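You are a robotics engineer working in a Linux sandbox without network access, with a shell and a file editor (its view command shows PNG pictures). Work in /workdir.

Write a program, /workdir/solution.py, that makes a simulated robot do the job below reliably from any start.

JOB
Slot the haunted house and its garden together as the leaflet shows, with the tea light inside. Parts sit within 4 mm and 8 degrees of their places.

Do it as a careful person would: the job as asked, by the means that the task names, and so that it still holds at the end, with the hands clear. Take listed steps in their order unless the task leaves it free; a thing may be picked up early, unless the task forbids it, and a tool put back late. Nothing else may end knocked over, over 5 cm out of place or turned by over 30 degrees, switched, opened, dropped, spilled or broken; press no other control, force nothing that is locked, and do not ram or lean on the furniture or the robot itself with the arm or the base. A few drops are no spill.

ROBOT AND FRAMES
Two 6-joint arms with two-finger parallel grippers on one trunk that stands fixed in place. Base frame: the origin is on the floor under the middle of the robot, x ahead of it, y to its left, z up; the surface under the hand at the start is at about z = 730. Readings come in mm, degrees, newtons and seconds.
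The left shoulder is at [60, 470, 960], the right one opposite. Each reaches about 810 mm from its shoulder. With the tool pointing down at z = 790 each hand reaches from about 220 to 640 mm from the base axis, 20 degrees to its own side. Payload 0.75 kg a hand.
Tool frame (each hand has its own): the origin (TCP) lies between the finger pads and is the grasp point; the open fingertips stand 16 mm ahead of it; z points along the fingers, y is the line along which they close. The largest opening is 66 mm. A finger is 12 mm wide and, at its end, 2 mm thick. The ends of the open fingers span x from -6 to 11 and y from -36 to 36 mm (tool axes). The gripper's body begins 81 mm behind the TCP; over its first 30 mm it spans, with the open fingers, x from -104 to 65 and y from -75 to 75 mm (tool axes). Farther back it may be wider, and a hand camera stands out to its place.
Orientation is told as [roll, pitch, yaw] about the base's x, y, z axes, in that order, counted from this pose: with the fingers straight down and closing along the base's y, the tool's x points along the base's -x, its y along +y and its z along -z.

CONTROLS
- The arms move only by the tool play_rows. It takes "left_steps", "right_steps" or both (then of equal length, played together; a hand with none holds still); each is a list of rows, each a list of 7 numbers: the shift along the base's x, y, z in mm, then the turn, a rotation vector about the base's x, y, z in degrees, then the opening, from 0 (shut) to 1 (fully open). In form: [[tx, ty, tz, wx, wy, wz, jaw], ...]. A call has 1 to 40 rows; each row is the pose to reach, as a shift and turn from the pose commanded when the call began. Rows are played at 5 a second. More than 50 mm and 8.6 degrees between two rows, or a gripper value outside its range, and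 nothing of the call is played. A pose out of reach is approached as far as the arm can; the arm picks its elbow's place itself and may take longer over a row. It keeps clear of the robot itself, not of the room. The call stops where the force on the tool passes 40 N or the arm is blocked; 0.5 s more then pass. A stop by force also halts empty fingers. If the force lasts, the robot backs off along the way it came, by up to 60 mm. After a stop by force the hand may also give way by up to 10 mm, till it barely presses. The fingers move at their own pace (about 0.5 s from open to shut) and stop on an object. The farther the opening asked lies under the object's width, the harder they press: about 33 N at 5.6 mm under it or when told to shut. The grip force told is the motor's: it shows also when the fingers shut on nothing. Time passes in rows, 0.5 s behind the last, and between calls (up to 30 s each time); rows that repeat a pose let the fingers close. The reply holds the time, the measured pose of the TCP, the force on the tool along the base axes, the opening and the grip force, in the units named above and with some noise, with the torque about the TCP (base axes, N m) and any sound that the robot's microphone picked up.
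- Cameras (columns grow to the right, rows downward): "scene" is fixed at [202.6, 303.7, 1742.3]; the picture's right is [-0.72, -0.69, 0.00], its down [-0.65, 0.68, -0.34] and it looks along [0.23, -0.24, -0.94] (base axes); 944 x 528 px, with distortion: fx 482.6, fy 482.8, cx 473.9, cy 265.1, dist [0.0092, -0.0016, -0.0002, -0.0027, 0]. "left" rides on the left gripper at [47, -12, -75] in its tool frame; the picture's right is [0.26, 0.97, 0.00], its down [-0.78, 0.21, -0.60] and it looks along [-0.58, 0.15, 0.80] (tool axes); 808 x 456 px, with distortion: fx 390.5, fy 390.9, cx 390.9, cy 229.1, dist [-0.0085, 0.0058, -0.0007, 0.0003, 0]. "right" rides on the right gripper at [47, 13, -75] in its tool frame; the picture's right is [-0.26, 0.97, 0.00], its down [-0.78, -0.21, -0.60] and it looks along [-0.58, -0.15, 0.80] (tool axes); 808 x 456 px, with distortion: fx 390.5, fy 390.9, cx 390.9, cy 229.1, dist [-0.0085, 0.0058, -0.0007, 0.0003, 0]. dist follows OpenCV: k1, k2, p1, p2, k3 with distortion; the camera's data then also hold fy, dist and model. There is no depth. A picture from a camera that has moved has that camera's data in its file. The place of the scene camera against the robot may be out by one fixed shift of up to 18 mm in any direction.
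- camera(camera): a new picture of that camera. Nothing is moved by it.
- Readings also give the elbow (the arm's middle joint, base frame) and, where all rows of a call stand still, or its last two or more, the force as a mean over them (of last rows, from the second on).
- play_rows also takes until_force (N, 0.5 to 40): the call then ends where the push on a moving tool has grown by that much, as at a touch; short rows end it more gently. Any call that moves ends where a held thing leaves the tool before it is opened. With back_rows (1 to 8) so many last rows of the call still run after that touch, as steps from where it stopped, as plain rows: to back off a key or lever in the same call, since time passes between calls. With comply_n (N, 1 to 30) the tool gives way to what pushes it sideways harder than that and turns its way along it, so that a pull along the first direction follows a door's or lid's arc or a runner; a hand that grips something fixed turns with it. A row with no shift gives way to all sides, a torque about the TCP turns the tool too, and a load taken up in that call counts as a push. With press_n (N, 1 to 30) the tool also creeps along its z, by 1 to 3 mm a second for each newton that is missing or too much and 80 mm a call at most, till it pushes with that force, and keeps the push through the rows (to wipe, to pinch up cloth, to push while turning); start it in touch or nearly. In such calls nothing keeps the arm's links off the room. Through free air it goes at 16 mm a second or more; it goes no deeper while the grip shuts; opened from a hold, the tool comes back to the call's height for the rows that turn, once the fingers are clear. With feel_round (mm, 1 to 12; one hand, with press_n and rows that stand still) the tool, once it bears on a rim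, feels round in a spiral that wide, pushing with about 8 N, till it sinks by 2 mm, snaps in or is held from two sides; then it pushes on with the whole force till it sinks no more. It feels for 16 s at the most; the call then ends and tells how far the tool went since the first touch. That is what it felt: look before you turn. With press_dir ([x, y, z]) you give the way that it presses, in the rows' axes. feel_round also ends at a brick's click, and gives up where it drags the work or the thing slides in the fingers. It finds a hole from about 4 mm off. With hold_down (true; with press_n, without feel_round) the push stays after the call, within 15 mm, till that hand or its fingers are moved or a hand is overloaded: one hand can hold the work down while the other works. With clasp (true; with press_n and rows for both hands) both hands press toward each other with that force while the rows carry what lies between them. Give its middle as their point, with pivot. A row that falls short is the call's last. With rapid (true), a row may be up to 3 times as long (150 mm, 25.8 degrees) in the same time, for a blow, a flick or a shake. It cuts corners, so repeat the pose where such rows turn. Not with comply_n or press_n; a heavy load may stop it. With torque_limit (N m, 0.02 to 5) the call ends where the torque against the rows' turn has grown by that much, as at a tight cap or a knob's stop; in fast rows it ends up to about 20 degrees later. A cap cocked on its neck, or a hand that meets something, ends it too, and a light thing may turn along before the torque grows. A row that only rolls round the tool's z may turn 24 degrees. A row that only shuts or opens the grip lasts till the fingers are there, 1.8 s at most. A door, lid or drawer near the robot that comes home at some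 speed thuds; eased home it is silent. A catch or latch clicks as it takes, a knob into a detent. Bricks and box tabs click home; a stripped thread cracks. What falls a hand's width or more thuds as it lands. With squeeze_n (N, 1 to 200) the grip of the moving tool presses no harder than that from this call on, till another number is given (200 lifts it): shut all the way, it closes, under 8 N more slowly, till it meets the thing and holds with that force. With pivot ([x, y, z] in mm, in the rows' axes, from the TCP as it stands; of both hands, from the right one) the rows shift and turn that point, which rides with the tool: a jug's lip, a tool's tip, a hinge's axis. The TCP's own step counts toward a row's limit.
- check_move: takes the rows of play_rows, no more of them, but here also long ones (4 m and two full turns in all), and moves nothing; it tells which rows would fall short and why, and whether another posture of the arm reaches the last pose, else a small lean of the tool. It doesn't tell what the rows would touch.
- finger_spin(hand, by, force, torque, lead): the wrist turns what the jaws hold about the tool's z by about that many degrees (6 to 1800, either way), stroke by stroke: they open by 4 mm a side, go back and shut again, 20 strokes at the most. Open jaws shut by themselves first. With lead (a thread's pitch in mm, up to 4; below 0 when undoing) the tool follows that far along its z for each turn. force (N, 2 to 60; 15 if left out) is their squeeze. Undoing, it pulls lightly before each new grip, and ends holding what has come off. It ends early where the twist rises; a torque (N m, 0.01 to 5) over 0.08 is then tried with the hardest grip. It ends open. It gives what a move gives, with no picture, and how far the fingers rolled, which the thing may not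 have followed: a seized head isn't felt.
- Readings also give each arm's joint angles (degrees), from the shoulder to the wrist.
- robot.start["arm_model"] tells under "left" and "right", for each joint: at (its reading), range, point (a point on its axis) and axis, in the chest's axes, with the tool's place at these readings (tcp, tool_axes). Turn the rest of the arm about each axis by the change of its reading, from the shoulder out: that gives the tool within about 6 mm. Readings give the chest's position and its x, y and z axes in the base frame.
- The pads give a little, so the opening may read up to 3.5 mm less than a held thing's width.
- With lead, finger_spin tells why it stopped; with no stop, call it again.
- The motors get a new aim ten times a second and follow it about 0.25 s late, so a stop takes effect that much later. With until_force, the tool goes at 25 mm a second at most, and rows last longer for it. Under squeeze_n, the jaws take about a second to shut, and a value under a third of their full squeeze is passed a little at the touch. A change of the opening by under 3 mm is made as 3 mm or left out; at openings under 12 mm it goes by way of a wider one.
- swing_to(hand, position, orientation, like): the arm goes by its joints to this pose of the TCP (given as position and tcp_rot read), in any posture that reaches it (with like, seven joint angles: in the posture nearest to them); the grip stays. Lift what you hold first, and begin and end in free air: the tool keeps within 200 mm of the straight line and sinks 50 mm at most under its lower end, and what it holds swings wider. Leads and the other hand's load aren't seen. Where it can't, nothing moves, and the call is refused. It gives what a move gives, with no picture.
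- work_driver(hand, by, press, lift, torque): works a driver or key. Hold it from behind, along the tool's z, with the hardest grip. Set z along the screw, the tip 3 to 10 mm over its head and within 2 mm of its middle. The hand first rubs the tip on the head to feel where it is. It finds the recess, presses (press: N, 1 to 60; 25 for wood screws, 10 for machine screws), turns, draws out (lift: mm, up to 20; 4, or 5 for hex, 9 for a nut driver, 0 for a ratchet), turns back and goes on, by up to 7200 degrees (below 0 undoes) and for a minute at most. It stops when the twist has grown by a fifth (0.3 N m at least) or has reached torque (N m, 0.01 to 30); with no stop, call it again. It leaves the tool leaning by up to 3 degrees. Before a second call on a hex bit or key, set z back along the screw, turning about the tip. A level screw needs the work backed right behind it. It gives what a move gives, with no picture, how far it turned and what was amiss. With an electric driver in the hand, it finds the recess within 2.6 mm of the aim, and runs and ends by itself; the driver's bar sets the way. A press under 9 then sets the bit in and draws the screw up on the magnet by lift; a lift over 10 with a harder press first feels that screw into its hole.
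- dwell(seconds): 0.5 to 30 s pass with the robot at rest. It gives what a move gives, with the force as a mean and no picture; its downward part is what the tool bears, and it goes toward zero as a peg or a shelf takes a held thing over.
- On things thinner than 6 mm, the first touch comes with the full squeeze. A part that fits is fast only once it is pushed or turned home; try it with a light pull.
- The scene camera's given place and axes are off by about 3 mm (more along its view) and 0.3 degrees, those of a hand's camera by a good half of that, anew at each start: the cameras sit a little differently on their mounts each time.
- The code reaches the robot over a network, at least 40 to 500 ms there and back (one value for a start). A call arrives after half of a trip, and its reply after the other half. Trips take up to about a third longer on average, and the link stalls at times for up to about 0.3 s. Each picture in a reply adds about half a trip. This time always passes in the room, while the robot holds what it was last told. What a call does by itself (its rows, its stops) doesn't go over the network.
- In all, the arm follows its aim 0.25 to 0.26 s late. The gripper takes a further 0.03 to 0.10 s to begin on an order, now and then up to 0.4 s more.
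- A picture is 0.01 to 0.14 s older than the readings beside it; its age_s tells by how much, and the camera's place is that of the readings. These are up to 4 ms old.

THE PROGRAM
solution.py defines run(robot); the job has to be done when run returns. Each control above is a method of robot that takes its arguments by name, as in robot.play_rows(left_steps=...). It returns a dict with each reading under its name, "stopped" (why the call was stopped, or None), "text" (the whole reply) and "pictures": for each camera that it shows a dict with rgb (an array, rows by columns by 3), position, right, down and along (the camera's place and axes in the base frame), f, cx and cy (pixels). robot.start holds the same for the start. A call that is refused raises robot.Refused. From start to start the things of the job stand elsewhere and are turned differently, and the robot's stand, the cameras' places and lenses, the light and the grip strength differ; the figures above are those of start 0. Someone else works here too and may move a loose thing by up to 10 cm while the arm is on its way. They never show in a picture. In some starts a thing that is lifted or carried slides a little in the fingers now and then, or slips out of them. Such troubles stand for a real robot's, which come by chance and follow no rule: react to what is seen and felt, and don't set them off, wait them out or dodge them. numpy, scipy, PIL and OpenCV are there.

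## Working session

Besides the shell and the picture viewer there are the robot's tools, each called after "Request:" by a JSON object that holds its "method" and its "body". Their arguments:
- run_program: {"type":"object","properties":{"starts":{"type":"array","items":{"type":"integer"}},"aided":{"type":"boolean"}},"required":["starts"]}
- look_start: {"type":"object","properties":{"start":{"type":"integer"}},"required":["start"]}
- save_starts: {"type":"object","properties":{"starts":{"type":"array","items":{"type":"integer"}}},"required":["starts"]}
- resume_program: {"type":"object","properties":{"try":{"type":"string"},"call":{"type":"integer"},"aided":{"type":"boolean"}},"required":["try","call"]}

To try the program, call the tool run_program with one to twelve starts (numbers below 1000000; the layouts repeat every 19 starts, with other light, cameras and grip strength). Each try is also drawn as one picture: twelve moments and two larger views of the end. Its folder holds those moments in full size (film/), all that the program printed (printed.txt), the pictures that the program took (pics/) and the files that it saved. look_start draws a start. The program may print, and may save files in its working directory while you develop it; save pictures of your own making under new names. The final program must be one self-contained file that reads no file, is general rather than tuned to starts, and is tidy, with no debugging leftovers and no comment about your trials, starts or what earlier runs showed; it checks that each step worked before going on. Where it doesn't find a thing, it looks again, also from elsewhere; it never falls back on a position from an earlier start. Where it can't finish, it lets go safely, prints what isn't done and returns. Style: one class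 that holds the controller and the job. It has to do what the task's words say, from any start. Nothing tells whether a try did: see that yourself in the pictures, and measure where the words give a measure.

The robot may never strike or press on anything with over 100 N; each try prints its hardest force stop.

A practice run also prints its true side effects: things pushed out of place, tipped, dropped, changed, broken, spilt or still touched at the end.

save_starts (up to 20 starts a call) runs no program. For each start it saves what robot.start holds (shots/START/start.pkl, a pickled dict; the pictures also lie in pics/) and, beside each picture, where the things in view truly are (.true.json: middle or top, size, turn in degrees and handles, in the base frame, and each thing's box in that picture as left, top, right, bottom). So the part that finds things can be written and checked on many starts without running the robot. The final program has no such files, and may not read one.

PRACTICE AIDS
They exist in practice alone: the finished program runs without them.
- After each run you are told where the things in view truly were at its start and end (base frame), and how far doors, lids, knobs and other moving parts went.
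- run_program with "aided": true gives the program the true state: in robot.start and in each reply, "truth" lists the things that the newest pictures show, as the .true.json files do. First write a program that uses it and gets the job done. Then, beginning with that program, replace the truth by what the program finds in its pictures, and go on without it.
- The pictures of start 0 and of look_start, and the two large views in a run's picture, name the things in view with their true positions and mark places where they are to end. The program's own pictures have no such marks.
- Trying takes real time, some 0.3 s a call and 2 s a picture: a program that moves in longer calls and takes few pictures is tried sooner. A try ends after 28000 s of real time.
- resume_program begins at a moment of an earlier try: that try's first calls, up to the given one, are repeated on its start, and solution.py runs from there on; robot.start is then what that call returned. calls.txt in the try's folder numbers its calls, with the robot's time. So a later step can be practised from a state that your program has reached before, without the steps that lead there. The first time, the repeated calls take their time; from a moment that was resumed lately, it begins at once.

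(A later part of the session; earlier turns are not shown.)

```bash
cd /workdir; cat src/f_job.py
```

```text
# ------------------------------------------------------------------- the job

TABLE_HEIGHT, MAT = 730.0, 9.0
BACKED_OFF, PADS = shift(-36 * Z), shift((2.5, 0, 8))
NUDGE, DETOUR = 42.0, 6.0
# How far a frame may be out before a fit: along its three axes, then about them.
BOARD_PLAY = np.array([4, 4, 3, 0.7, 0.7, 2])
LOOSE_PLAY = np.array([6, 6, 6, 1.5, 1.5, 6])
SLOTTED_PLAY = np.array([1.5, 1.5, 1, 2, 0.7, 1])
GRIP_PLAY = np.array([4, 1, 4, 0.7, 5, 0.7])
GIVEN_PLAY = np.array([2, 2, 2, 0.5, 0.5, 0.5])
OWN_VIEW_PLAY = np.array([0.5, 0.5, 0.5, 0.15, 0.15, 0.15])
OTHER_VIEW_PLAY = np.array([3, 3, 3, 0.7, 0.7, 0.7])
# Joint offsets, joint flex per N m, and the camera's seat on its mount.
CALIBRATION_PLAY = np.array([0.7, 1.2, 1.2, 1.5, 1.5, 3, 0.01, 0.15, 0.3, 0.7, 0.7, 0.01,
                             1.2, 1.2, 1.2, 0.15, 0.15, 0.15])


class HouseBuilder:
    """The controller of both arms, and the job. A step that goes wrong raises RuntimeError."""

    def __init__(self, robot):
        self.robot, self.random, self.kinds = robot, np.random.default_rng(0), kinds()
        self.arms = [self.make_arm(side) for side in MIRROR]
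        self.arms[0].other, self.arms[1].other = self.arms[::-1]
        self.note(robot.start)
        self.things, self.set_parts = [], {}
        self.base, self.floor, self.mat = self.new_thing("base"), floor_at(TABLE_HEIGHT + 150), None

    def make_arm(self, side):
        picture, hand = self.robot.start["pictures"][side], frame(side + " hand")
        mount = inverse(read_pose(self.robot.start, side)) @ picture_pose(picture)
        blank = make_view(picture, mount, 1, [])
        return Record(hand=hand, side=side, grip=frame("grip", hand, PADS), held=None, command=None,
                      opening=FULL_OPENING, read_mount=mount, mount=mount, gain=np.ones(3),
                      lens=blank.lens, size=blank.size, calibration=np.zeros(18),
                      lag=np.zeros((2, 6)))

    # ---- moving

    def locate(self, arm, read):
        arm.read = joints_for(arm.side, read)
        arm.joints = arm.read + joint_errors(arm.side, arm.calibration, arm.read)
        arm.hand.local = tool_pose(arm.side, arm.joints)

    def note(self, reply):
        for arm in self.arms:
            self.locate(arm, read_pose(reply, arm.side))
            arm.width, arm.angles = reply[arm.side + "_grip_width"], reply[arm.side + "_joint angles"]

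    def lag_of(self, arm, joints, ways):
        return joint_lag(arm.side, joints, ways) + arm.lag[0] + ways * arm.lag[1]

    def take_command(self, arm):
        """Commands the pose that the arm rests in, so that rows have a known origin."""
        arm.command = tool_pose(arm.side, arm.read - self.lag_of(arm, arm.read, 0))
        angles = Rotation.from_matrix((arm.command @ TOOL_DOWN)[:3, :3]).as_euler("xyz", degrees=True)
        try:
            self.note(self.robot.swing_to(hand=arm.side, position=arm.command[:3, 3].tolist(),
                                          orientation=angles.tolist(), like=list(arm.angles)))
        except self.robot.Refused:
            pass

    def send(self, arm, poses):
        """Plays commanded poses as rows, in as many calls as they need."""
        queue = []
        for start, end in zip([arm.command, *poses], poses):
            size = step_of(inverse(start) @ end)
            count = 1 + int(max(length(size[:3]) / 45, length(size[3:]) / 7))
            queue += list(between(start, end, np.arange(1, count + 1) / count))
        while queue:
            batch = np.array(queue[:40])
            spins = step_of(batch @ inverse(arm.command))[:, 3:]
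            count = np.argmax(np.r_[length(spins) > 120, True])
            rows = np.c_[batch[:, :3, 3] - arm.command[:3, 3], spins,
                         np.full(len(batch), arm.opening / FULL_OPENING)][:count]
            reply = self.robot.play_rows(**{arm.side + "_steps": rows.round(4).tolist()})
            self.note(reply)
            arm.command, queue = batch[count - 1], queue[count:]
            short = [key for key in reply if "out of reach" in key]
            if reply["stopped"] or short:
                self.take_command(arm)
                raise RuntimeError(f"the {arm.side} arm stopped: {reply['stopped'] or reply[short[0]]}")

    def follow(self, arm, path, touching=False):
        """Moves along true joint angles, one set a row, leading each joint by its lag."""
        if np.isnan(path).any():
            raise RuntimeError(f"the {arm.side} arm doesn't reach that far")
        path, ways = np.vstack([arm.joints, path]), [np.zeros(6)]
        for change in np.diff(path, axis=0):
            ways.append(np.clip(ways[-1] + change / 0.04, -1, 1))
        ways[0] = 0.8 * ways[min(2, len(ways) - 1)]
        read = path - joint_errors(arm.side, arm.calibration, path)
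        read = path - joint_errors(arm.side, arm.calibration, read)
        self.send(arm, tool_pose(arm.side, read - self.lag_of(arm, read, np.array(ways))))
        if not touching:
            miss = np.clip(arm.joints - path[-1], -0.5, 0.5) * (np.abs(ways[-1]) > 0.99)
            arm.lag += 0.2 * np.array([miss, miss * ways[-1]])

    def trace(self, arm, poses, touching=False):
        self.follow(arm, joints_for(arm.side, np.asarray(poses)), touching)

    def glide(self, arm, pose, pitch=4.0, touching=False):
        """Moves the hand straight to a pose, so many mm a row."""
        size = step_of(inverse(world(arm.hand)) @ pose)
        count = 1 + int(max(length(size[:3]), 2 * length(size[3:])) / pitch)
        shares = np.r_[np.arange(0.5, count), count] / count
        self.trace(arm, between(world(arm.hand), pose, shares), touching)

    def set_opening(self, arm, opening):
        if opening != arm.opening:
            arm.opening = opening
            self.send(arm, [arm.command])

    # ---- finding a way

    def bodies(self, arm, joints=None):
        joints = arm.joints if joints is None else joints
        return [frame("gripper", None, tool_pose(arm.side, joints), shape=gripper(round(arm.width))),
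                frame("forearm", None, joint_frames(arm.side, joints)[2], shape=FOREARM_BULK)]

    def obstacles(self, but):
        """All but one thing, and but what rides on it while it is carried."""
        load = but if but and self.holder_of(but) else None
        return [self.floor, STAND] + [thing for thing in self.things
                                      if thing is not but and not rides_on(thing, load)]

    def in_hand(self, arm):
        return inverse(world(arm.hand)) @ world(arm.held)

    def clearance(self, arm, joints, obstacles, enough=ROOMY):
        hands = tool_pose(arm.side, joints)
        movers = [(gripper(round(arm.width)), hands),
                  (FOREARM_BULK, joint_frames(arm.side, joints)[2])]
        if arm.held:
            movers.append((arm.held.shape, hands @ self.in_hand(arm)))
        return np.min([gaps_between(model, poses, obstacles, enough) for model, poses in movers], axis=0)

    def rows_through(self, arm, corners):
        """Joint angles along straight lines between postures, eased at both ends."""
        fine = np.vstack([np.linspace(a, b, 25) for a, b in zip(corners, corners[1:])])
        hands = tool_pose(arm.side, fine)
        sizes = step_of(inverse(hands[:-1]) @ hands[1:])
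        efforts = np.max([length(sizes[:, :3]) / 32, length(sizes[:, 3:]) / 6.5,
                          np.abs(np.diff(fine, axis=0)).max(1) / 8], axis=0)
        done = np.r_[0, np.cumsum(efforts + 1e-6)]
        paces = np.r_[0.2, 0.5, np.ones(int(done[-1])), 0.6, 0.3, 0.1]
        marks = np.cumsum(paces) / paces.sum() * done[-1]
        return np.stack([np.interp(marks, done, angles) for angles in fine.T], axis=1)

    def slowed(self, arm, path, gaps):
        """The same path, with shorter rows where it passes close to things."""
        steps = length(np.diff(tool_pose(arm.side, path)[:, :3, 3], axis=0))
        counts = np.ceil(steps / (6 + 1.2 * np.clip(np.minimum(gaps[:-1], gaps[1:]), 0, None)))
        return np.vstack([path[0], *(np.linspace(a, b, int(count) + 1)[1:]
                                     for a, b, count in zip(path, path[1:], counts))])

    def find_path(self, arm, goal):
        """A free way to a posture: straight, or over poses above its two ends. None if none."""
        obstacles = self.obstacles(arm.held) + self.bodies(arm.other)
        ends = np.array([arm.joints, goal])
        hands, gaps = tool_pose(arm.side, ends), self.clearance(arm, ends, obstacles, 25)
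        inward = unit((shoulder(arm.side) - hands[:, :3, 3]) * (1, 1, 0))
        best, best_slack, spread = None, -np.inf, self.random.uniform
        for attempt in range(60 if gaps[1] > 0 else 0):
            rises = spread(0, 220, (2, 1)) if attempt > 4 else 40 * attempt
            offsets = rises * (Z + inward * spread(0, 0.2 + attempt / 25, (2, 1)))
            offsets += self.random.normal(0, attempt, (2, 3)) - hands[:, :3, 2] * (attempt % 3) * 30
            vias = joints_for(arm.side, shift(offsets) @ hands)
            path = self.rows_through(arm, [arm.joints, *vias[joint_room(vias) > -4], goal])
            away = length(tool_pose(arm.side, path)[:, None, :3, 3] - hands[:, :3, 3])
            found = self.clearance(arm, path, obstacles, 25)
            slack = (found - np.minimum(25, (gaps + 0.3 * away).min(1))).min()
            least = np.minimum(6, (gaps - 1.5 + 0.1 * away).min(1))
            if slack > best_slack and (found > least).all():
                best, best_slack = self.slowed(arm, path, found), slack
            if best_slack > -2 - attempt / 4:
                break
        return best

    def travel(self, arm, *goals):
        """Goes to the first of some postures that it has a free way to. An idle other arm steps
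        aside where it must."""
        idle = not arm.other.held
        for goal in filter(lambda joints: joint_room(joints) > -4, goals):
            crowded = idle and self.clearance(arm, goal[None], self.bodies(arm.other))[0] < 45
            path = None if crowded else self.find_path(arm, goal)
            if path is None and idle:
                self.park(arm.other)
                path, idle = self.find_path(arm, goal), False
            if path is not None:
                return self.follow(arm, path)
        raise RuntimeError(f"the {arm.side} arm finds no free way")

    def park(self, arm):
        pose = shift((330, -340 * MIRROR[arm.side], 1040)) @ TOOL_DOWN
        path = self.find_path(arm, joints_for(arm.side, pose))
        if path is not None:
            self.follow(arm, path)

    # ---- looking

    def look(self, arm):
        picture = self.robot.camera(camera=arm.side)["pictures"][arm.side]
        self.locate(arm, picture_pose(picture) @ inverse(arm.read_mount))
        view = make_view(picture, world(arm.hand) @ arm.mount, arm.gain,
                         self.bodies(arm) + self.bodies(arm.other))
        view.side = arm.side
        return view

    def viewpoints(self, arm, focus, near, far, count=30):
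        """Free postures with the camera on a point, the handiest first."""
        tries, spread, found = 4000, self.random.uniform, []
        outward = heading(focus - shoulder(arm.side))
        hands = (turn(Z, outward + spread(-80, 80, tries)) @ turn(Y, -spread(-20, 88, tries))
                 @ TOOL_DOWN @ turn(Z, spread(-180, 180, tries)))
        sights = (hands @ arm.mount)[:, :3, :3] @ unit((0, -0.15, 1))
        eyes = focus - sights * spread(near, far, (tries, 1))
        hands[:, :3, 3] = eyes - hands[:, :3, :3] @ arm.mount[:3, 3]
        joints = joints_for(arm.side, hands)
        costs = strain(joints) + np.abs(joints - arm.joints).max(1) / 60 + spread(0, 2, tries)
        for some in np.array_split(joints[np.argsort(costs)[:np.isfinite(costs).sum()]], 12):
            some = some[self.clearance(arm, some, self.obstacles(arm.held), 26) > 25]
            if arm.other.held:
                some = some[self.clearance(arm, some, self.bodies(arm.other), 41) > 40]
            found += list(some)
            if len(found) >= count:
                break
        if not found:
            raise RuntimeError(f"the {arm.side} camera gets no view")
        return np.array(found[:count])

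    def idle_arm(self, point):
        """The empty hand that is nearest to a point."""
        arm = self.arms[int(point[1] < 0)]
        return arm.other if arm.held else arm

    def holder_of(self, thing):
        return next((arm for arm in self.arms if arm.held is thing), None)

    def freedom(self, thing):
        return (thing.parent, GRIP_PLAY) if self.holder_of(thing) else (thing, thing.play)

    def aim_at(self, arm, thing, anchors=(), then=None):
        """Takes the camera to where it will place a thing best, by itself or against anchors."""
        def doubt(joints):
            view = self.foresee(arm, joints)
            free = [(thing, (3, 3, 3, 1, 3, 1))] + [(view, OTHER_VIEW_PLAY)] * bool(anchors)
            detour = sum(np.abs(joints - end).max() for end in (arm.joints, then) if end is not None)
            return foreseen_doubt(view, [thing, *anchors], self.things, free) + detour / 1200

        self.set_opening(arm, FULL_OPENING)
        focus = carry(world(thing), thing.shape.middle * (0.4 if anchors else 1))
        near = 110 + thing.shape.radius
        choices = self.viewpoints(arm, focus, near, near + (150 if arm.other.held else 100), 40)
        self.travel(arm, *sorted(choices, key=doubt)[:4])

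    def measure(self, views, needed, around=(), search=16, free=None):
        """Fits things, with all on the same boards, to views; the first view sets the frame.
        Unless the pictures agree with the fit, all stays as it was."""
        roots = [root_of(thing) for thing in (*needed, *around)]
        targets = sorted((thing for thing in self.things if any(rides_on(thing, root) for root in roots)),
                         key=lambda thing: id(root_of(thing)))
        free = (free or [self.freedom(thing) for thing in targets]) + [
            (view, OWN_VIEW_PLAY if view.side == views[0].side else OTHER_VIEW_PLAY) for view in views[1:]]
        before = [node.local for node, _ in free]
        result = fit(views, targets, self.things, free, search)
        good = all(count >= 20 and share > 0.45
                   for count, share in (agreement(result, thing) for thing in (*needed, None)))
        for (node, _), local in zip(free, before):
            if not good or not any(rides_on(thing, node) for thing in (*needed, *around)):
                node.local = local
        return result if good else None

    def recognise(self, thing, views, tiles, attitudes, key=None):
        """Puts a thing at its likeliest place in the views, and tells how well it fits there."""
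        others, best = [other for other in self.things if not rides_on(other, thing)], (0, thing.local)
        found = sorted((sighting for view in views
                        for sighting in sightings(view, thing, others, tiles, attitudes, key)[:3]),
                       key=lambda sighting: -sighting[0])
        for _, thing.local in found[:3]:
            result = fit(views, [thing], others + [thing], [(thing, thing.play)], 0, (7, 5, 3, 2))
            best = max(best, (rating_of(result, thing), thing.local), key=lambda rated: rated[0])
        rating, thing.local = best
        return rating

    def yaws(self, thing, span, pose):
        """A pose turned about the upright, in steps fine enough for the thing to be recognised."""
        reach = length(carry(pose, thing.shape.cloud)[:, :2]).max()
        count = int(np.radians(span) * reach / (1.7 * max(3, thing.shape.radius / 25))) + 1
        return turn(Z, ((np.arange(count) + 0.5) / count - 0.5) * span) @ pose

    def bench_tiles(self, z):
        return grid(np.arange(220, 780, TILE), np.arange(-810, 811, TILE), [z])

    def foresee(self, arm, joints):
        """The view that a posture would give, without its picture."""
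        camera = tool_pose(arm.side, joints) @ arm.mount
        return frame("view", None, camera, lens=arm.lens, size=arm.size, screens=screens_for(
            camera, self.bodies(arm, joints) + self.bodies(arm.other)))

    def shown_in(self, view, spots):
        """Whether a view shows spots on the bench whole, with the room above them."""
        eye = world(view)[:3, 3]
        around = (spots + np.array([(30, 0, 0), (-30, 0, 0), (0, 30, 0), (0, -30, 0), (0, 0, 70)])[:, None])
        around = around.reshape(-1, 3)
        clear = in_frame(view, pixels(view, around)) & ~hidden_by_robot(view, around)
        aslant = length((spots - eye)[:, :2]) > 70
        return clear.reshape(5, -1).all(0) & aslant & (length(spots - eye) < 460)

    def survey_views(self, centre, reach=np.inf):
        """Pictures that cover the bench, from a centre outward."""
        unseen = grid(np.arange(270, 700, 42), np.arange(-660, 661, 44), [centre[2]])
        unseen = unseen[length(unseen - centre) < reach]
        while len(unseen):
            remoteness = length((unseen - centre) * (1, 0.7, 1))
            spot, worth = unseen[remoteness.argmin()], np.exp((remoteness.min() - remoteness) / 150)
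            arm, seen = self.idle_arm(spot), length(unseen - spot) < 1
            try:
                self.set_opening(arm, FULL_OPENING)
                self.travel(arm, max(self.viewpoints(arm, spot, 290, 390, 40), key=lambda joints:
                                     worth @ self.shown_in(self.foresee(arm, joints), unseen)))
                view = self.look(arm)
                seen |= self.shown_in(view, unseen)
                yield view
            except RuntimeError:
                seen = length(unseen - spot) < 60
            unseen = unseen[~seen]

    # ---- finding the base, and calibrating the arms on it

    def find_base(self):
        ground, self.base.play = TABLE_HEIGHT + MAT, 3 * BOARD_PLAY
        if not any(self.spot(self.base, view, self.base.kind.rests, ground)
                   for view in self.survey_views(np.array([470, 0, ground]))):
            raise RuntimeError("the base is nowhere to be seen")
        self.things.append(self.base)

    def sight_base(self, arm):
        """The base's pose in the camera, with its weights; None where it isn't seen well."""
        view, pose = self.look(arm), self.base.local
        attitudes = self.yaws(self.base, 16, turn(Z, heading(pose[:2, 0])))
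        result = (self.recognise(self.base, [view], [pose[:3, 3]], attitudes) > 0.5
                  and self.measure([view], [self.base], search=0))
        seen, self.base.local = inverse(world(view)) @ self.base.local, pose
        if not result:
            return None
        lawn = carry(world(view) @ seen, grid(np.arange(-135, 140, 15), (-60, -15, 15, 90), [0]))
        lawn = pixels(view, lawn[~hidden_by_robot(view, lawn)])
        colour = np.median(sample(view.rgb, lawn[in_frame(view, lawn)][None])[0], axis=0)
        doubt = inverse(result.information) + np.diag((0.3, 0.3, 0.3, 0.08, 0.08, 0.08)) ** 2
        return Record(arm=arm, read=arm.read, seen=seen, gain=arm.gain * colour / GREEN,
                      weights=np.linalg.cholesky(inverse(doubt)).T)

    def solve_calibration(self, sights):
        def base_at(values):
            return shift(values[36:39]) @ turn(Z, values[39])

        def misses(values):
            found = [values[:36] / np.tile(CALIBRATION_PLAY, 2),
                     [(values[38] - TABLE_HEIGHT - MAT - SLAB) / 3]]
            for arm, calibration in zip(self.arms, values[:36].reshape(2, 18)):
                own = [sight for sight in sights if sight.arm is arm]
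                if own:
                    read, seen, weights = (np.array([getattr(sight, key) for sight in own])
                                           for key in ("read", "seen", "weights"))
                    cameras = (tool_pose(arm.side, read + joint_errors(arm.side, calibration, read))
                               @ arm.read_mount @ moved(calibration[12:]))
                    found.append((weights @ step_of(inverse(cameras @ seen) @ base_at(values))[..., None]).ravel())
            return np.concatenate(found)

        start = np.r_[self.arms[0].calibration, self.arms[1].calibration,
                      self.base.local[:3, 3], heading(self.base.local[:2, 0])]
        values = least_squares(misses, start, loss="soft_l1", f_scale=2).x
        self.base.local = base_at(values)
        for arm, arm.calibration in zip(self.arms, values[:36].reshape(2, 18)):
            arm.mount = arm.read_mount @ moved(arm.calibration[12:])
            self.locate(arm, tool_pose(arm.side, arm.read))

    def calibrate(self):
        """Each camera looks at the base from postures as unlike as can be."""
        sights = []
        for arm in self.arms:
            tried, own = [], []
            while len(own) < 7:
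                if len(tried) == 14:
                    raise RuntimeError(f"the {arm.side} camera doesn't see the base well")
                focus = carry(self.base.local, np.r_[self.random.uniform(-40, 40, 2), 0])
                choices = self.viewpoints(arm, focus, 200, 330, 80)
                choices = choices[(tool_pose(arm.side, choices) @ arm.mount)[:, 2, 2] < -0.6]
                novelty = np.min([length((choices - joints) * (2, 2, 2, 1, 1, 0.7))
                                  for joints in tried or [arm.joints]], axis=0)
                self.travel(arm, *choices[np.argsort(-novelty if tried else novelty)[:5]])
                tried.append(arm.joints)
                sight = self.sight_base(arm)
                if sight:
                    own.append(sight)
                    arm.gain = np.median([sight.gain for sight in own], axis=0)
                    self.solve_calibration(sights + own)
            sights += own
            self.park(arm)
        self.base.play = BOARD_PLAY
        self.mat, self.base.home = self.base.local[2, 3] - SLAB, self.base.local

    # ---- finding the parts

    def racks(self):
        return [thing for thing in self.things if thing.name == "rack"]

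    def missing(self):
        names = [task.name for task in LEAFLET] + ["rack", "rack", "leaflet"]
        for thing in self.things:
            if thing.name in names:
                names.remove(thing.name)
        return names

    def new_thing(self, name):
        kind, play = self.kinds[name], BOARD_PLAY if name in BOARDS else LOOSE_PLAY
        return frame(name, shape=kind.shape, kind=kind, play=play)

    def find_cards(self, rack, views):
        """Takes the best fitting cards in a rack one by one, as the front ones hide others."""
        tiles = carry(rack.local, grid((-38, 38), (-76, 0, 76), [0]))
        while True:
            rated = []
            for name in dict.fromkeys(self.missing()):
                part = self.new_thing(name)
                if is_card(part):
                    part.play = SLOTTED_PLAY * (2, 2, 1, 1, 1, 1)
                    sunk = -10 - min(0, part.shape.cloud[:, 2].min() * 10 / TAB)
                    attitude = shift(sunk * Z) @ turn(Z, heading(rack.local[:2, 0]) + 90)
                    rated.append((self.recognise(part, views, tiles, [attitude]), part))
            count = len(self.things)
            for rating, part in sorted(rated, key=lambda pair: -pair[0]):
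                spot = part.local[:3, 3]
                if rating > 0.55 and all(length((spot - world(other)[:3, 3])[:2]) > 35
                                         for other in self.things if other.parent is rack):
                    part.home, part.play = part.local, SLOTTED_PLAY
                    attach(part, rack)
                    self.things.append(part)
            if len(self.things) == count:
                return

    def read_rack(self, rack):
        """Looks at the faces of a rack's cards from two sides."""
        arm, views = self.arms[int(rack.local[1, 3] < 0)], []
        front = rack.local[:3, 0] * -np.sign(rack.local[0, 0])
        for sideways in (-0.3, 0.3):
            wanted = -(front + Z + sideways * rack.local[:3, 1])
            focus = carry(rack.local, 25 * Z)
            choices = self.viewpoints(arm, focus, 240, 320, 80)
            cameras = tool_pose(arm.side, choices) @ arm.mount
            askew = angle_between(cameras[:, :3, 2], wanted) + 40 * (1 - np.abs(cameras[:, :3, 0] @ rack.local[:3, 1]))
            self.travel(arm, *choices[np.argsort(askew)[:5]])
            views.append(self.look(arm))
        attitudes = self.yaws(rack, 10, turn(Z, heading(rack.local[:2, 0])))
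        if self.recognise(rack, views, [rack.local[:3, 3]], attitudes) > 0.4:
            self.find_cards(rack, views)
        if not any(thing.parent is rack for thing in self.things):
            self.things.remove(rack)
        return views

    def spot(self, thing, view, rests, ground):
        """Whether a view shows a thing in one of some rests, on a top of that height."""
        tiles = self.bench_tiles(ground)
        for pose, key in rests:
            span = 360 / len(thing.kind.turns) if pose[2, 2] > 0.99 else 360
            if thing.name == "leaflet":
                tiles, span = tiles[tiles[:, 0] > self.base.local[0, 3] + 100], 16
            if self.recognise(thing, [view], tiles, self.yaws(thing, span, pose), key) > 0.52:
                thing.home = thing.local
                return True
        return False

    def stands_free(self, thing):
        """Whether a thing lies clear of the boards, rather than in one of them."""
        boards = [other for other in self.things if other.name in ("base", "rack")]
        low = carry(thing.local, thing.shape.cloud)
        low = low[low[:, 2] < low[:, 2].min() + 2] * (1, 1, 0) + (self.mat + SLAB / 2) * Z
        return all((distance_to(board.shape, carry(inverse(board.local), low)) < -4).mean() < 0.3
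                   for board in boards)

    def survey(self):
        """Looks over the bench till every thing is found, and a second time if need be."""
        for again in (False, True):
            for first in self.survey_views(self.base.local[:3, 3] - SLAB * Z):
                views = [first]
                for view in views:
                    for thing in map(self.new_thing, reversed(self.missing())):
                        rests = thing.kind.rests + thing.kind.falls * again
                        if self.spot(thing, view, rests, self.mat - 3) and self.stands_free(thing):
                            self.things.append(thing)
                            views += self.read_rack(thing) if thing.name == "rack" else []
                if not any(self.kinds[name].rests or again for name in self.missing()):
                    break
            for rack in self.racks() * 2:
                if self.missing():
                    self.read_rack(rack)
            if not self.missing():
                self.floor = floor_at(self.mat)
                return
        raise RuntimeError("nowhere to be seen: " + ", ".join(self.missing()))
```

```bash
cd /workdir; cat src/g_job.py
```

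```text
    # ---- choosing grasps

    def holds(self, part, pose, grasps, task=None):
        """For each arm: what grasps cost for lifting a part from a pose, or for setting it there
        in a task, and how the part is best turned for each. Infinite where the arm can't."""
        gives = give_of(part, bool(task))
        twists = (part.kind.turns[:, None] @ gives).reshape(-1, 4, 4)
        rise, opening = (task.depth + HOVER, part.kind.snug) if task else (LIFT, part.kind.opening)
        ground = min(self.mat, carry(pose, part.shape.cloud)[:, 2].min())
        obstacles = [floor_at(ground)] + self.obstacles(part)[1:]
        costs = np.full((2, len(twists), len(grasps)), np.inf)
        for k, twist in enumerate(twists):
            hands = pose @ twist @ grasps
            for arm, own in zip(self.arms, costs):
                own[k] = awkwardness(arm.side, hands, rise) + 2 * bool(k % len(gives))
            near = costs[:, k].min(0) < costs[:, :k].min(1, initial=np.inf).max(0)
            costs[:, k, near] += crowding(hands[near], max(rise, LIFT), opening, obstacles)
            costs[:, k, ~near] = np.inf
        return {arm.side: Record(costs=own.min(0), twists=twists[own.argmin(0)])
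                for arm, own in zip(self.arms, costs)}

    def meeting_place(self, giver, part, held_by, taken_by):
        """The giver's posture for passing a part over in free air; None where there is none."""
        taker, tries = giver.other, 5000
        poses = shift(self.random.uniform((280, -110, 950), (460, 110, 1090), (tries, 3)))
        poses[:, :3, :3] = Rotation.random(tries, self.random).as_matrix()
        postures = [joints_for(arm.side, poses @ grasp @ back)
                    for back in (np.eye(4), BACKED_OFF)
                    for arm, grasp in ((giver, held_by), (taker, taken_by))]
        costs = sum(strain(joints) + np.abs(joints[:, 3:]).sum(1) / 300 for joints in postures)
        for k in np.argsort(costs)[:min(12, np.isfinite(costs).sum())]:
            giving, taking = self.bodies(giver, postures[0][k]), self.bodies(taker, postures[1][k])
            gaps = [gaps_between(body.shape, body.local[None], self.obstacles(part) + others)[0]
                    for body, others in zip(giving + taking, (taking[1:], taking, [], []))]
            if min(gaps) > 30:
                return postures[0][k]
        return None

    def plan_handover(self, giver, part, grasps, costs, onward):
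        """The cheapest pair of grasps that both hands can have on a part at once."""
        kind, best = part.kind, Record(cost=np.inf)
        usable = varied(kind.grasps, onward, 250)
        takes = (kind.turns[:, None] @ kind.grasps[usable]).reshape(-1, 4, 4)
        for k in varied(grasps, costs, 600):
            totals = costs[k] + np.tile(onward[usable], len(kind.turns)) + DETOUR
            totals += np.maximum(0, 130 - angle_between(takes[:, :3, 2], grasps[k, :3, 2])) / 30
            hopeful = np.flatnonzero((totals < best.cost - 0.3)
                                     & (length(takes[:, :3, 3] - grasps[k, :3, 3]) > 22))
            holder = [frame("gripper", None, grasps[k], shape=gripper(kind.opening))]
            gaps = gaps_between(gripper(kind.opening), takes[hopeful], holder, 14)
            totals = np.where(gaps > 4, totals[hopeful] + (14 - gaps) ** 2 / 25, np.inf)
            if totals.min(initial=np.inf) < best.cost - 0.3:
                take = takes[hopeful[totals.argmin()]]
                posture = self.meeting_place(giver, part, grasps[k], take)
                if posture is not None:
                    best = Record(cost=totals.min(), index=k, way="handover", take=take,
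                                  posture=posture)
        return best

    def free_spots(self, part):
        """Poses in which a solid part could stand: on the lawn, or on the mat between things."""
        foot, base = -part.shape.cloud[:, 2].min(), world(self.base)
        others = [thing for thing in self.obstacles(part)[1:] if thing is not self.base]
        lawn = grid(np.arange(-100, 101, 25), np.arange(-60, 61, 30), [foot])
        lawn = shift(carry(base, lawn[length(lawn[:, :2] - (-116, 50)) > 55]))
        homes = np.array([thing.home[:2, 3] for thing in self.things if thing.name != "leaflet"])
        pairs, shares = self.random.choice(homes, (2, 400)), self.random.uniform(0.2, 0.8, (400, 1))
        mat = shift(np.c_[shares * pairs[0] + (1 - shares) * pairs[1], np.full(400, self.mat + foot)])
        for spots, near in ((lawn, others), (mat, others + [self.base])):
            spots = spots @ turn(Z, self.random.uniform(0, 360, len(spots)))
            spots = spots[gaps_between(part.shape, spots, near) > 14]
            yield from sorted(spots, key=lambda spot: length(spot[:2, 3] - (300, 0)))[:8]

    def plan_stopover(self, arm, part, grasps, costs, onward):
        """The cheapest spot at which to put a solid part down, to take it anew."""
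        best = Record(cost=np.inf)
        for spot in self.free_spots(part):
            task = Record(name=part.name, on="base", place=inverse(world(self.base)) @ spot, depth=0)
            there = costs + self.holds(part, spot, grasps, task)[arm.side].costs + 1.5 * DETOUR
            if there.min() < best.cost:
                cost = there.min() + min((hold.costs + onward[side]).min() for side, hold
                                         in self.holds(part, spot, part.kind.grasps).items())
                if cost < best.cost:
                    best = Record(cost=cost, index=there.argmin(), way="stopover", task=task)
        return best

    def plan(self, part, task):
        """The cheapest way on for a part: straight to its place, by a handover or by a stopover."""
        kind, holder, goal = part.kind, self.holder_of(part), self.goal_of(task)
        onward = {side: kind.costs + hold.costs
                  for side, hold in self.holds(part, goal, kind.grasps, task).items()}
        if holder:
            grasps = inverse(self.in_hand(holder))[None]
            starts = [(holder, grasps, np.zeros(1),
                       self.holds(part, goal, grasps, task)[holder.side].costs)]
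        else:
            picks = self.holds(part, world(part), kind.grasps)
            starts = [(arm, kind.grasps, picks[arm.side].costs + kind.costs,
                       picks[arm.side].costs + onward[arm.side]) for arm in self.arms]
        best = min((Record(cost=straight.min(), index=straight.argmin(), way="straight", arm=arm)
                    for arm, _, _, straight in starts), key=lambda option: option.cost)
        for arm, grasps, costs, _ in starts:
            passed = np.minimum(onward[arm.other.side], kind.costs + onward[arm.side].min() + DETOUR)
            for method, aim, least in ((self.plan_handover, passed, passed.min() + DETOUR),
                                       (self.plan_stopover, onward, 2 * DETOUR)):
                if costs.min() + least < best.cost and not (aim is onward and is_card(part)):
                    option = method(arm, part, grasps, costs, aim)
                    if option.cost < best.cost:
                        best, option.arm = option, arm
        if not holder:
            best.twist, best.grasp = picks[best.arm.side].twists[best.index], kind.grasps[best.index]
        return best

    def support_for(self, task):
        return next(thing for thing in self.things if thing.name == task.on)

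    def goal_of(self, task):
        return world(self.support_for(task)) @ task.place

    def ideal_of(self, task):
        """A task's goal if all beneath it stood just as the leaflet shows."""
        beneath = [other for other in LEAFLET if other.name == task.on]
        return (self.ideal_of(beneath[0]) if beneath else world(self.base)) @ task.place

    # ---- choosing where the boards should lie

    def loose_parts(self):
        return [thing for thing in self.things
                if thing.parent is None and thing.name not in BOARDS]

    def board_moves(self, board, turns):
        """The poses near a board's first one that it can slide to, each with its cost."""
        spots = [0 * Z] + [reach * turn(Z, yaw)[:3, 0] for reach in (NUDGE / 2, NUDGE)
                           for yaw in range(0, 360, 30)]
        poses = shift(np.array(spots))[:, None] @ board.home @ turn(Z, np.array(turns, float))
        others = [thing for thing in self.things if thing.name in BOARDS and thing is not board]
        least = min(3, gaps_between(board.shape, board.local[None], others)[0] - 1)
        for pose in poses.reshape(-1, 4, 4):
            way, size = between(board.local, pose, (0.3, 0.6, 1)), step_of(inverse(board.local) @ pose)
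            if gaps_between(board.shape, way, others).min() > least:
                pushes = gaps_between(board.shape, way, self.loose_parts()).min() < 2
                yield pose, DETOUR * (1 + pushes) + length(size[:3]) / 20 + abs(size[5]) / 8

    def demands_on_base(self):
        """For each step of the leaflet: the hand's poses over the base that it could be done
        with, their costs, and what fetching the part would add for each arm."""
        built = [frame("base", shape=self.base.shape)]
        for task in LEAFLET:
            part = self.new_thing(task.name)
            part.local = next(thing.local for thing in built if thing.name == task.on) @ task.place
            gives, kind = give_of(part, True), part.kind
            hands = part.local @ kind.turns[:, None, None] @ gives[:, None] @ kind.grasps
            costs = kind.costs + 2 * (np.arange(len(gives)) > 0)[:, None] + 0 * hands[..., 0, 0]
            hands, costs = hands[hands[..., 2, 2] < -0.3], costs[hands[..., 2, 2] < -0.3]
            costs += crowding(hands, task.depth + HOVER, kind.snug, built + [floor_at(-SLAB)])
            some = varied(hands, costs, 300)
            source = next(thing for thing in self.things if thing.name == task.name)
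            picks = (world(source) @ kind.turns[:, None] @ kind.grasps[::5]).reshape(-1, 4, 4)
            picks = picks[picks[:, 2, 2] < -0.5]
            fetch = np.minimum(DETOUR, [awkwardness(side, picks, LIFT).min() for side in MIRROR])
            yield hands[some], costs[some], task.depth + HOVER, fetch - fetch.min()
            built.append(part)

    def best_base_pose(self):
        """Where the base lets the arms reach all its slots best; None if that is where it lies."""
        demands = list(self.demands_on_base())

        def cost(move):
            pose, effort = move
            return effort + sum(
                min((costs + awkwardness(side, pose @ hands, rise)).min(initial=40) + extra
                    for side, extra in zip(MIRROR, fetch)) for hands, costs, rise, fetch in demands)

        pose, effort = min([(self.base.local, 0), *self.board_moves(self.base, range(-24, 25, 12))], key=cost)
        return pose if effort else None

    def best_rack_pose(self, rack, part, task, cost):
        """A pose for a rack that makes a part in it or behind it easier to fetch, or None."""
        def promise(move):
            rack.local, effort = move
            if part.parent is not rack:
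                return effort - length(world(part)[:3, 3] - rack.local[:3, 3]) / 4
            picks = (world(part) @ part.kind.turns[:, None] @ part.kind.grasps[::5]).reshape(-1, 4, 4)
            picks = picks[picks[:, 2, 2] < -0.6]
            return effort + 2 * min(awkwardness(side, picks, LIFT).min(initial=99) for side in MIRROR)

        pose, best = rack.local, None
        for rack.local, effort in sorted(list(self.board_moves(rack, (-15, 0, 15))), key=promise)[:3]:
            total = self.plan(part, task).cost + effort / 2
            if total < cost:
                best, cost = rack.local, total
        rack.local = pose
        return best
```

```bash
cd /workdir; cat src/h_job.py
```

```text
    # ---- keeping track of things

    def inspect(self, thing):
        """Whether a thing is about where it is thought to be; looks from another side if need be."""
        arm = self.idle_arm(world(thing)[:3, 3])
        anchors = [thing.parent] if self.is_set(thing) else []
        for _ in range(2):
            self.aim_at(arm, thing, anchors)
            if self.measure([self.look(arm)], [thing], search=24):
                return True
        return False

    def is_set(self, thing):
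        return thing.parent is not None and root_of(thing) is self.base

    def seek(self, thing, reach):
        """Looks for a thing that stands by itself, from where it was outward."""
        was, rests = thing.local, thing.kind.rests
        centre = np.r_[carry(was, thing.shape.middle)[:2], self.mat]
        searches = [(rests, self.mat - 3)]
        if thing.name not in BOARDS:
            falls = thing.kind.falls
            searches += [(falls, self.mat - 3), (rests + falls, self.mat + SLAB)]
        self.things.remove(thing)
        try:
            for view in self.survey_views(centre, reach):
                if any(self.spot(thing, view, *search) for search in searches):
                    return True
            thing.local = was
            return False
        finally:
            self.things.append(thing)

    def keep_track(self, thing):
        """Makes sure where a thing is. It may have been moved with its board, or by itself."""
        if self.inspect(thing):
            return
        board = root_of(thing)
        if board is not thing and (self.inspect(board) or self.seek(board, 160)):
            if self.inspect(thing):
                return
        attach(thing, None)
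        thing.play = BOARD_PLAY if thing.name in BOARDS else LOOSE_PLAY
        if not (self.seek(thing, np.inf) and self.inspect(thing)):
            raise RuntimeError(f"the {thing.name} is nowhere to be seen")

    def watch(self, arm, support):
        """Places a held part against its support, with both cameras."""
        for _ in range(3):
            if self.measure([self.look(arm), self.look(arm.other)], [arm.held, support]):
                return
            self.aim_at(arm.other, arm.held, [support])
        raise RuntimeError(f"the {arm.held.name} isn't seen over the {support.name}")

    def find_in_hand(self, arm, then=None):
        """Sees with the other camera how a part lies in the fingers."""
        for _ in range(2):
            self.aim_at(arm.other, arm.held, then=then)
            if self.measure([self.look(arm.other)], [arm.held], (), 30, [(arm.held, LOOSE_PLAY)]):
                return
        raise RuntimeError(f"the {arm.held.name} isn't seen in the {arm.side} hand")

    def like_turn(self, part, goal):
        """Of a goal's turns in which a part looks alike, the one nearest to the part's."""
        goals = goal @ part.kind.turns
        return goals[length(step_of(inverse(goals) @ world(part))[:, 3:]).argmin()]

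    def offset_from(self, part, goal):
        return step_of(inverse(self.like_turn(part, goal)) @ world(part))

    def has_entered(self, part, task):
        offset = self.offset_from(part, self.goal_of(task))
        return offset[2] < task.depth - 2 and length(offset[:2]) < 2.5 and length(offset[3:]) < 15

    def sits_in_place(self, part, task):
        offset = self.offset_from(part, self.goal_of(task))
        middle = carry(moved(offset), part.shape.middle) - part.shape.middle
        spin = offset[3:5] if part.name == "tea light" else offset[3:]
        return max(length(middle), length(offset[:3])) < 3.6 and offset[2] < 2 and length(spin) < 6

    # ---- taking hold, and letting go

    def way_out(self, arm, hand, obstacles):
        """A pose near a given one that has more room, and a free straight way from it."""
        ways, lengths = unit([Z, Z - hand[:3, 2] * 1.01, -hand[:3, 2]]), np.arange(6, 80, 6)
        poses = (shift(ways[:, None] * lengths[:, None]) @ hand).reshape(-1, 4, 4)
        gaps = gaps_between(gripper(round(arm.width)), poses, obstacles, 14)
        gaps = np.where(joint_room(joints_for(arm.side, poses)) > -4, gaps, -99).reshape(3, -1)
        worth = gaps + 5 * np.sqrt(np.clip(np.minimum.accumulate(gaps, axis=1) + 1, 0, 9)) - lengths / 20
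        worth += 3 * np.minimum(1, np.minimum.accumulate(gaps, axis=1))
        return poses[worth.argmax()]

    def grip(self, arm, part, hold):
        """Closes the fingers on a part, with the hand at a pose in the part's frame."""
        giver = self.holder_of(part)
        self.set_opening(arm, part.kind.opening)
        obstacles = self.obstacles(None) + (self.bodies(giver) if giver else [])
        stand_off = inverse(world(part)) @ self.way_out(arm, world(part) @ hold, obstacles)
        self.travel(arm, joints_for(arm.side, world(part) @ stand_off))
        free = [(part, GIVEN_PLAY)] if giver else None
        if not self.measure([self.look(arm)], [], [part], 24, free) and not giver:
            raise RuntimeError(f"the {part.name} isn't where it was")
        self.trace(arm, between(world(part) @ stand_off, world(part) @ hold,
                                (0, 0, 0.1, 0.25, 0.4, 0.55, 0.7, 0.8, 0.9, 0.96, 1)))
        self.set_opening(arm, 0)
        if not max(0.8, part.kind.width - 6) < arm.width < part.kind.opening - 4:
            self.let_go(arm, part.kind.opening)
            raise RuntimeError(f"the {arm.side} hand missed the {part.name}")

    def carry_off(self, arm, part, grasp):
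        arm.held, arm.grip.local = part, PADS
        part.parent, part.local = arm.grip, inverse(grasp @ PADS)

    def let_go(self, arm, opening):
        """Eases off, opens the fingers and draws them clear."""
        self.glide(arm, world(arm.hand), touching=True)
        arm.held = None
        self.set_opening(arm, opening)
        obstacles = self.obstacles(None) + self.bodies(arm.other)
        self.glide(arm, self.way_out(arm, world(arm.hand), obstacles), 3)

    def lift(self, arm, board):
        """Lifts a gripped part; a card is rocked as it rises, lest its board come along."""
        part, hand = arm.held, world(arm.hand)
        rises = np.r_[0, 0, 0, 0, np.linspace(0.5, 13, 14), 17, 22, 27, LIFT]
        rocks = np.sin(np.arange(len(rises)) * np.pi / 2) * (rises < 11) * 0.6 * is_card(part)
        rocking = about(world(part)[:3, 3], turn(Z, rocks))
        self.trace(arm, shift(rises[:, None] * Z) @ rocking @ hand, True)
        if board and not (self.measure([self.look(arm)], [], [board]) or self.inspect(board)):
            self.glide(arm, hand, 2, True)
            self.let_go(arm, part.kind.opening)
            attach(part, board)
            raise RuntimeError(f"the {board.name} came along with the {part.name}")

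    def drag(self, board, goal):
        """Slides the base by its rim, or a rack by one of its cards."""
        self.keep_track(board)
        handles = [board] if board is self.base else [t for t in self.things if t.parent is board]
        motion, options = goal @ inverse(board.local), []
        for handle in handles:
            kind = handle.kind
            for arm, hold in zip(self.arms, self.holds(handle, world(handle), kind.grasps).values()):
                hands = world(handle) @ hold.twists @ kind.grasps
                costs = (hold.costs + kind.costs + awkwardness(arm.side, motion @ hands, LIFT)
                         + (hands[:, 2, 3] - self.mat) / 20 + length(hands[:, :2, 3] - board.local[:2, 3]) / 50)
                best = costs.argmin()
                options.append((costs[best], arm, handle, hold.twists[best] @ kind.grasps[best]))
        cost, arm, handle, hold = min(options, key=lambda option: option[0])
        if not np.isfinite(cost):
            raise RuntimeError(f"no hand can slide the {board.name}")
        self.grip(arm, handle, hold)
        aim = world(arm.hand)
        for _ in range(2):
            start, rest = world(arm.hand), goal[:3, 3] - board.local[:3, 3]
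            swing = (heading(goal[:2, 0]) - heading(board.local[:2, 0]) + 180) % 360 - 180
            if length(rest[:2]) < 5 and abs(swing) < 3:
                break
            aim = shift(rest * (1, 1, 0)) @ about(board.local[:3, 3], turn(Z, swing)) @ aim
            self.glide(arm, aim, 2.5, True)
            gone = world(arm.hand) @ inverse(start)
            gone = shift((world(arm.hand) - start)[:3, 3] * (1, 1, 0)) @ about(start[:3, 3], turn(Z, heading(gone[:2, 0])))
            board.local = gone @ board.local
            if not self.measure([self.look(arm)], [], [board], 24):
                break
        self.let_go(arm, handle.kind.opening)
        for thing in [board] + self.loose_parts():
            if gaps_between(board.shape, board.local[None], [thing])[0] < 3:
                self.keep_track(thing)

    def hand_over(self, giver, posture, take):
        taker, part = giver.other, giver.held
        self.travel(giver, posture)
        self.find_in_hand(giver, joints_for(taker.side, world(part) @ take @ BACKED_OFF))
        self.grip(taker, part, take)
        self.carry_off(taker, part, take)
        self.let_go(giver, part.kind.opening)

    # ---- setting a part

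    def carry_through(self, arm, goal, poses):
        """Takes a held part through poses over a goal; tells how high above it the part ends."""
        self.trace(arm, goal @ poses @ inverse(self.in_hand(arm)), True)
        return (inverse(goal) @ world(arm.held))[2, 3]

    def nest(self, arm, goal, entry, attempt):
        """Works the held part's foot into its hole, by the handiest corner or by the next one."""
        part, obstacles = arm.held, self.obstacles(arm.held) + self.bodies(arm.other)

        def cost(corner):
            poses = goal @ nesting(part.kind.peg, corner, entry)[(6, 19), :]
            hands = poses @ inverse(self.in_hand(arm))
            gap = min(gaps_between(gripper(round(arm.width)), hands, obstacles, 10).min(),
                      7 + gaps_between(part.shape, poses[:1], obstacles, 10)[0])
            lever = abs(inverse(self.in_hand(arm))[0, 3] - corner[0] * part.kind.peg.toe[0])
            return strain(joints_for(arm.side, hands)).sum() + 12 / max(0.1, gap) + lever / 30

        rated = sorted((cost(corner), corner) for corner in itertools.product((-1, 1), repeat=2))
        handy = [corner for price, corner in rated if price <= rated[0][0] + 6]
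        poses = nesting(part.kind.peg, handy[attempt % len(handy)], entry)
        now = inverse(goal) @ world(part)
        return self.carry_through(arm, goal, np.vstack([between(now, poses[0], (0, 0.5)), poses]))

    def work_down(self, arm, goal, sway):
        """Lowers the held part in short stretches, swaying it, for as long as it sinks."""
        rise, beat = (inverse(goal) @ world(arm.held))[2, 3], np.arange(11) * np.pi / 2
        sways = sway * np.minimum(1, np.arange(11)[::-1] / 3)
        while True:
            rises = np.linspace(rise - 1, max(rise - 14, -2.5), 11)
            poses = (shift(np.c_[sways * np.sin(beat * 0.6), sways * np.sin(beat), rises])
                     @ turn(Z, 0.5 * sways * np.sin(beat * 0.75)))
            rise = self.carry_through(arm, goal, poses)
            if rises[-1] < -2 or rise > rises[-1] + 7:
                return

    def seat(self, arm, task):
        """Brings a held part over its place and works it home, while the other hand watches."""
        part, support, entry = arm.held, self.support_for(task), task.depth
        hold = self.holds(part, self.goal_of(task), inverse(self.in_hand(arm))[None], task)[arm.side]
        seat = task.place @ hold.twists[0]
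        hover = shift((entry + HOVER) * Z) @ world(support) @ seat
        if not self.has_entered(part, task):
            self.travel(arm, joints_for(arm.side, hover @ inverse(self.in_hand(arm))))
        self.aim_at(arm.other, part, [support])
        self.watch(arm, support)
        for attempt in range(6):
            goal = world(support) @ seat
            before, entered = self.offset_from(part, goal), self.has_entered(part, task)
            if not entered and part.kind.peg and entry:
                entered = self.nest(arm, goal, entry, attempt) < entry - 1.5
            elif not entered:
                heights = np.r_[before[2], max(before[2], entry + 8), entry + 6, entry + 4]
                self.carry_through(arm, goal, shift(heights[:, None] * Z))
                entered = True
            if entered:
                self.work_down(arm, self.like_turn(part, self.ideal_of(task)), min(attempt / 2, 1.5))
            self.watch(arm, support)
            offset = self.offset_from(part, world(support) @ seat)
            at_rest = abs(offset[2] - before[2]) < 0.8
            if offset[2] < (2.2 if at_rest else 1.2) and length(offset[:2]) < 2.5:
                return
        raise RuntimeError(f"the {part.name} doesn't go home")

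    def release(self, arm, support):
        part = arm.held
        attach(part, support)
        part.play = SLOTTED_PLAY if support else LOOSE_PLAY
        openings = (part.kind.opening, (part.kind.opening + part.kind.snug) // 2)
        roomy = [opening for opening in openings
                 if crowding(world(arm.hand)[None], LIFT, opening, self.obstacles(part))[0] < 1.5]
        self.let_go(arm, max(roomy + [part.kind.snug]))
        if not self.measure([self.look(arm.other)], [part]):
            self.keep_track(part)

    def make_room(self, part, task, cost):
        """Slides a rack if that makes a part in it or behind it much easier to fetch."""
        holds = self.holds(part, world(part), part.kind.grasps).values()
        rack = min(self.racks(), key=lambda rack: length((world(part) - rack.local)[:3, 3]))
        if (min(hold.costs.min() for hold in holds) > 4.5
                and any(thing.parent is rack for thing in self.things)):
            pose = self.best_rack_pose(rack, part, task, cost)
            if pose is not None:
                self.drag(rack, pose)
                return True
        return False

    def advance(self, part, task):
        """Does the next thing that brings a part nearer to its place."""
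        plan, holder = self.plan(part, task), self.holder_of(part)
        if not holder and self.make_room(part, task, plan.cost):
            return
        if not np.isfinite(plan.cost):
            raise RuntimeError(f"no grasp takes the {part.name} to its place")
        if not holder:
            board = part.parent
            self.grip(plan.arm, part, plan.twist @ plan.grasp)
            self.carry_off(plan.arm, part, plan.grasp)
            if not (plan.way == "straight" and self.has_entered(part, task)):
                self.lift(plan.arm, board)
        if plan.way == "handover":
            self.hand_over(plan.arm, plan.posture, plan.take)
        elif plan.way == "stopover":
            self.seat(plan.arm, plan.task)
            self.release(plan.arm, None)
        else:
            self.seat(plan.arm, task)
            self.release(plan.arm, self.support_for(task))

    def recover(self, task):
        """After a mishap: draws the hands clear, and sees what they still hold."""
        for arm in self.arms:
            part = arm.held
            if part and arm.width < max(0.8, part.kind.width - 6):
                attach(part, None)
                arm.held, part.play = None, LOOSE_PLAY
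            if not arm.held:
                self.let_go(arm, max(arm.opening, min(FULL_OPENING, round(arm.width) + 16)))
        for arm in filter(lambda arm: arm.held, self.arms):
            low = carry(world(arm.held), arm.held.shape.cloud)[:, 2].min()
            rise = np.clip(self.goal_of(task)[2, 3] + task.depth + LIFT - low, 1, task.depth + LIFT)
            self.glide(arm, shift(rise * Z) @ world(arm.hand), 3, True)
            self.take_command(arm)
            self.find_in_hand(arm)
            self.keep_track(self.support_for(task))

    def persist(self, action, task):
        """Repeats an action till it tells that it is done, and recovers from mishaps on the way."""
        shaken = False
        for _ in range(12):
            try:
                if shaken:
                    self.recover(task)
                shaken = False
                if action():
                    return
            except Exception as mishap:
                print(f"At the {task.name}: {mishap}.")
                shaken = True
        raise RuntimeError(f"the {task.name} doesn't get to its place")

    def set_part(self, task):
        taken = [part for number, part in self.set_parts.items() if number != task.number]
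        part = max((thing for thing in self.things
                    if thing.name == task.name and not any(thing is other for other in taken)),
                   key=lambda thing: abs(world(thing)[1, 3]))

        def is_home():
            return not self.holder_of(part) and self.sits_in_place(part, task)

        def go_on():
            if not self.holder_of(part):
                self.keep_track(part)
            if not is_home():
                self.advance(part, task)
            return is_home()

        self.persist(go_on, task)
        attach(part, self.support_for(task))
        self.set_parts[task.number] = part

    def place_base(self):
        pose = self.best_base_pose()
        if pose is not None:
            self.drag(self.base, pose)
        return True

    def check_work(self):
        """Looks the set parts over from both sides, and strikes off those that have shifted."""
        views = []
        for arm in self.arms:
            self.aim_at(arm, self.base)
            views.append(self.look(arm))
            self.park(arm)
        for task in LEAFLET[1:]:
            part = self.set_parts.get(task.number)
            if part and not (self.measure(views, [part], search=0) and self.sits_in_place(part, task)
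                             or self.inspect(part) and self.sits_in_place(part, task)):
                del self.set_parts[task.number]
        return True

    def get_ready(self):
        if not self.things:
            for arm in self.arms:
                self.take_command(arm)
            self.find_base()
        if self.mat is None:
            self.calibrate()
        self.survey()
        return True

    def assemble(self):
        for _ in range(3):
            for task in LEAFLET:
                if task.number not in self.set_parts:
                    if len(self.set_parts) == 1:
                        self.persist(self.place_base, task)
                    self.set_part(task)
            self.persist(self.check_work, LEAFLET[-1])
            if len(self.set_parts) == len(LEAFLET):
                return

    def put_down(self, arm):
        """Lays a held part on the mat, where there is room."""
        part, hand = arm.held, world(arm.hand)
        low = min(carry(world(part), part.shape.cloud)[:, 2].min(), hand[2, 3] - FINGERTIP)
        steps = grid(range(280, 520, 20), range(-400, 401, 20), [self.mat + LIFT])
        steps -= (*hand[:2, 3], low)
        joints = joints_for(arm.side, shift(steps[np.argsort(length(steps))]) @ hand)
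        joints = joints[joint_room(joints) > 0]
        self.travel(arm, *joints[self.clearance(arm, joints, self.obstacles(part)) > LIFT - 8][:5])
        self.glide(arm, shift((1 - LIFT) * Z) @ world(arm.hand), 3, True)
        attach(part, None)
        self.let_go(arm, part.kind.opening)

    def run(self):
        try:
            self.persist(self.get_ready, LEAFLET[0])
            self.assemble()
        except RuntimeError as mishap:
            print(f"Stopping: {mishap}.")
        for arm in self.arms:
            try:
                if arm.held:
                    self.put_down(arm)
                self.park(arm)
            except Exception as mishap:
                print(f"The {arm.side} hand isn't clear: {mishap}.")
        undone = [task.name for task in LEAFLET if task.number not in self.set_parts]
        print("Not done: " + ", ".join(undone) + "." if undone else "All parts are in their places.")


def run(robot):
    HouseBuilder(robot).run()
```

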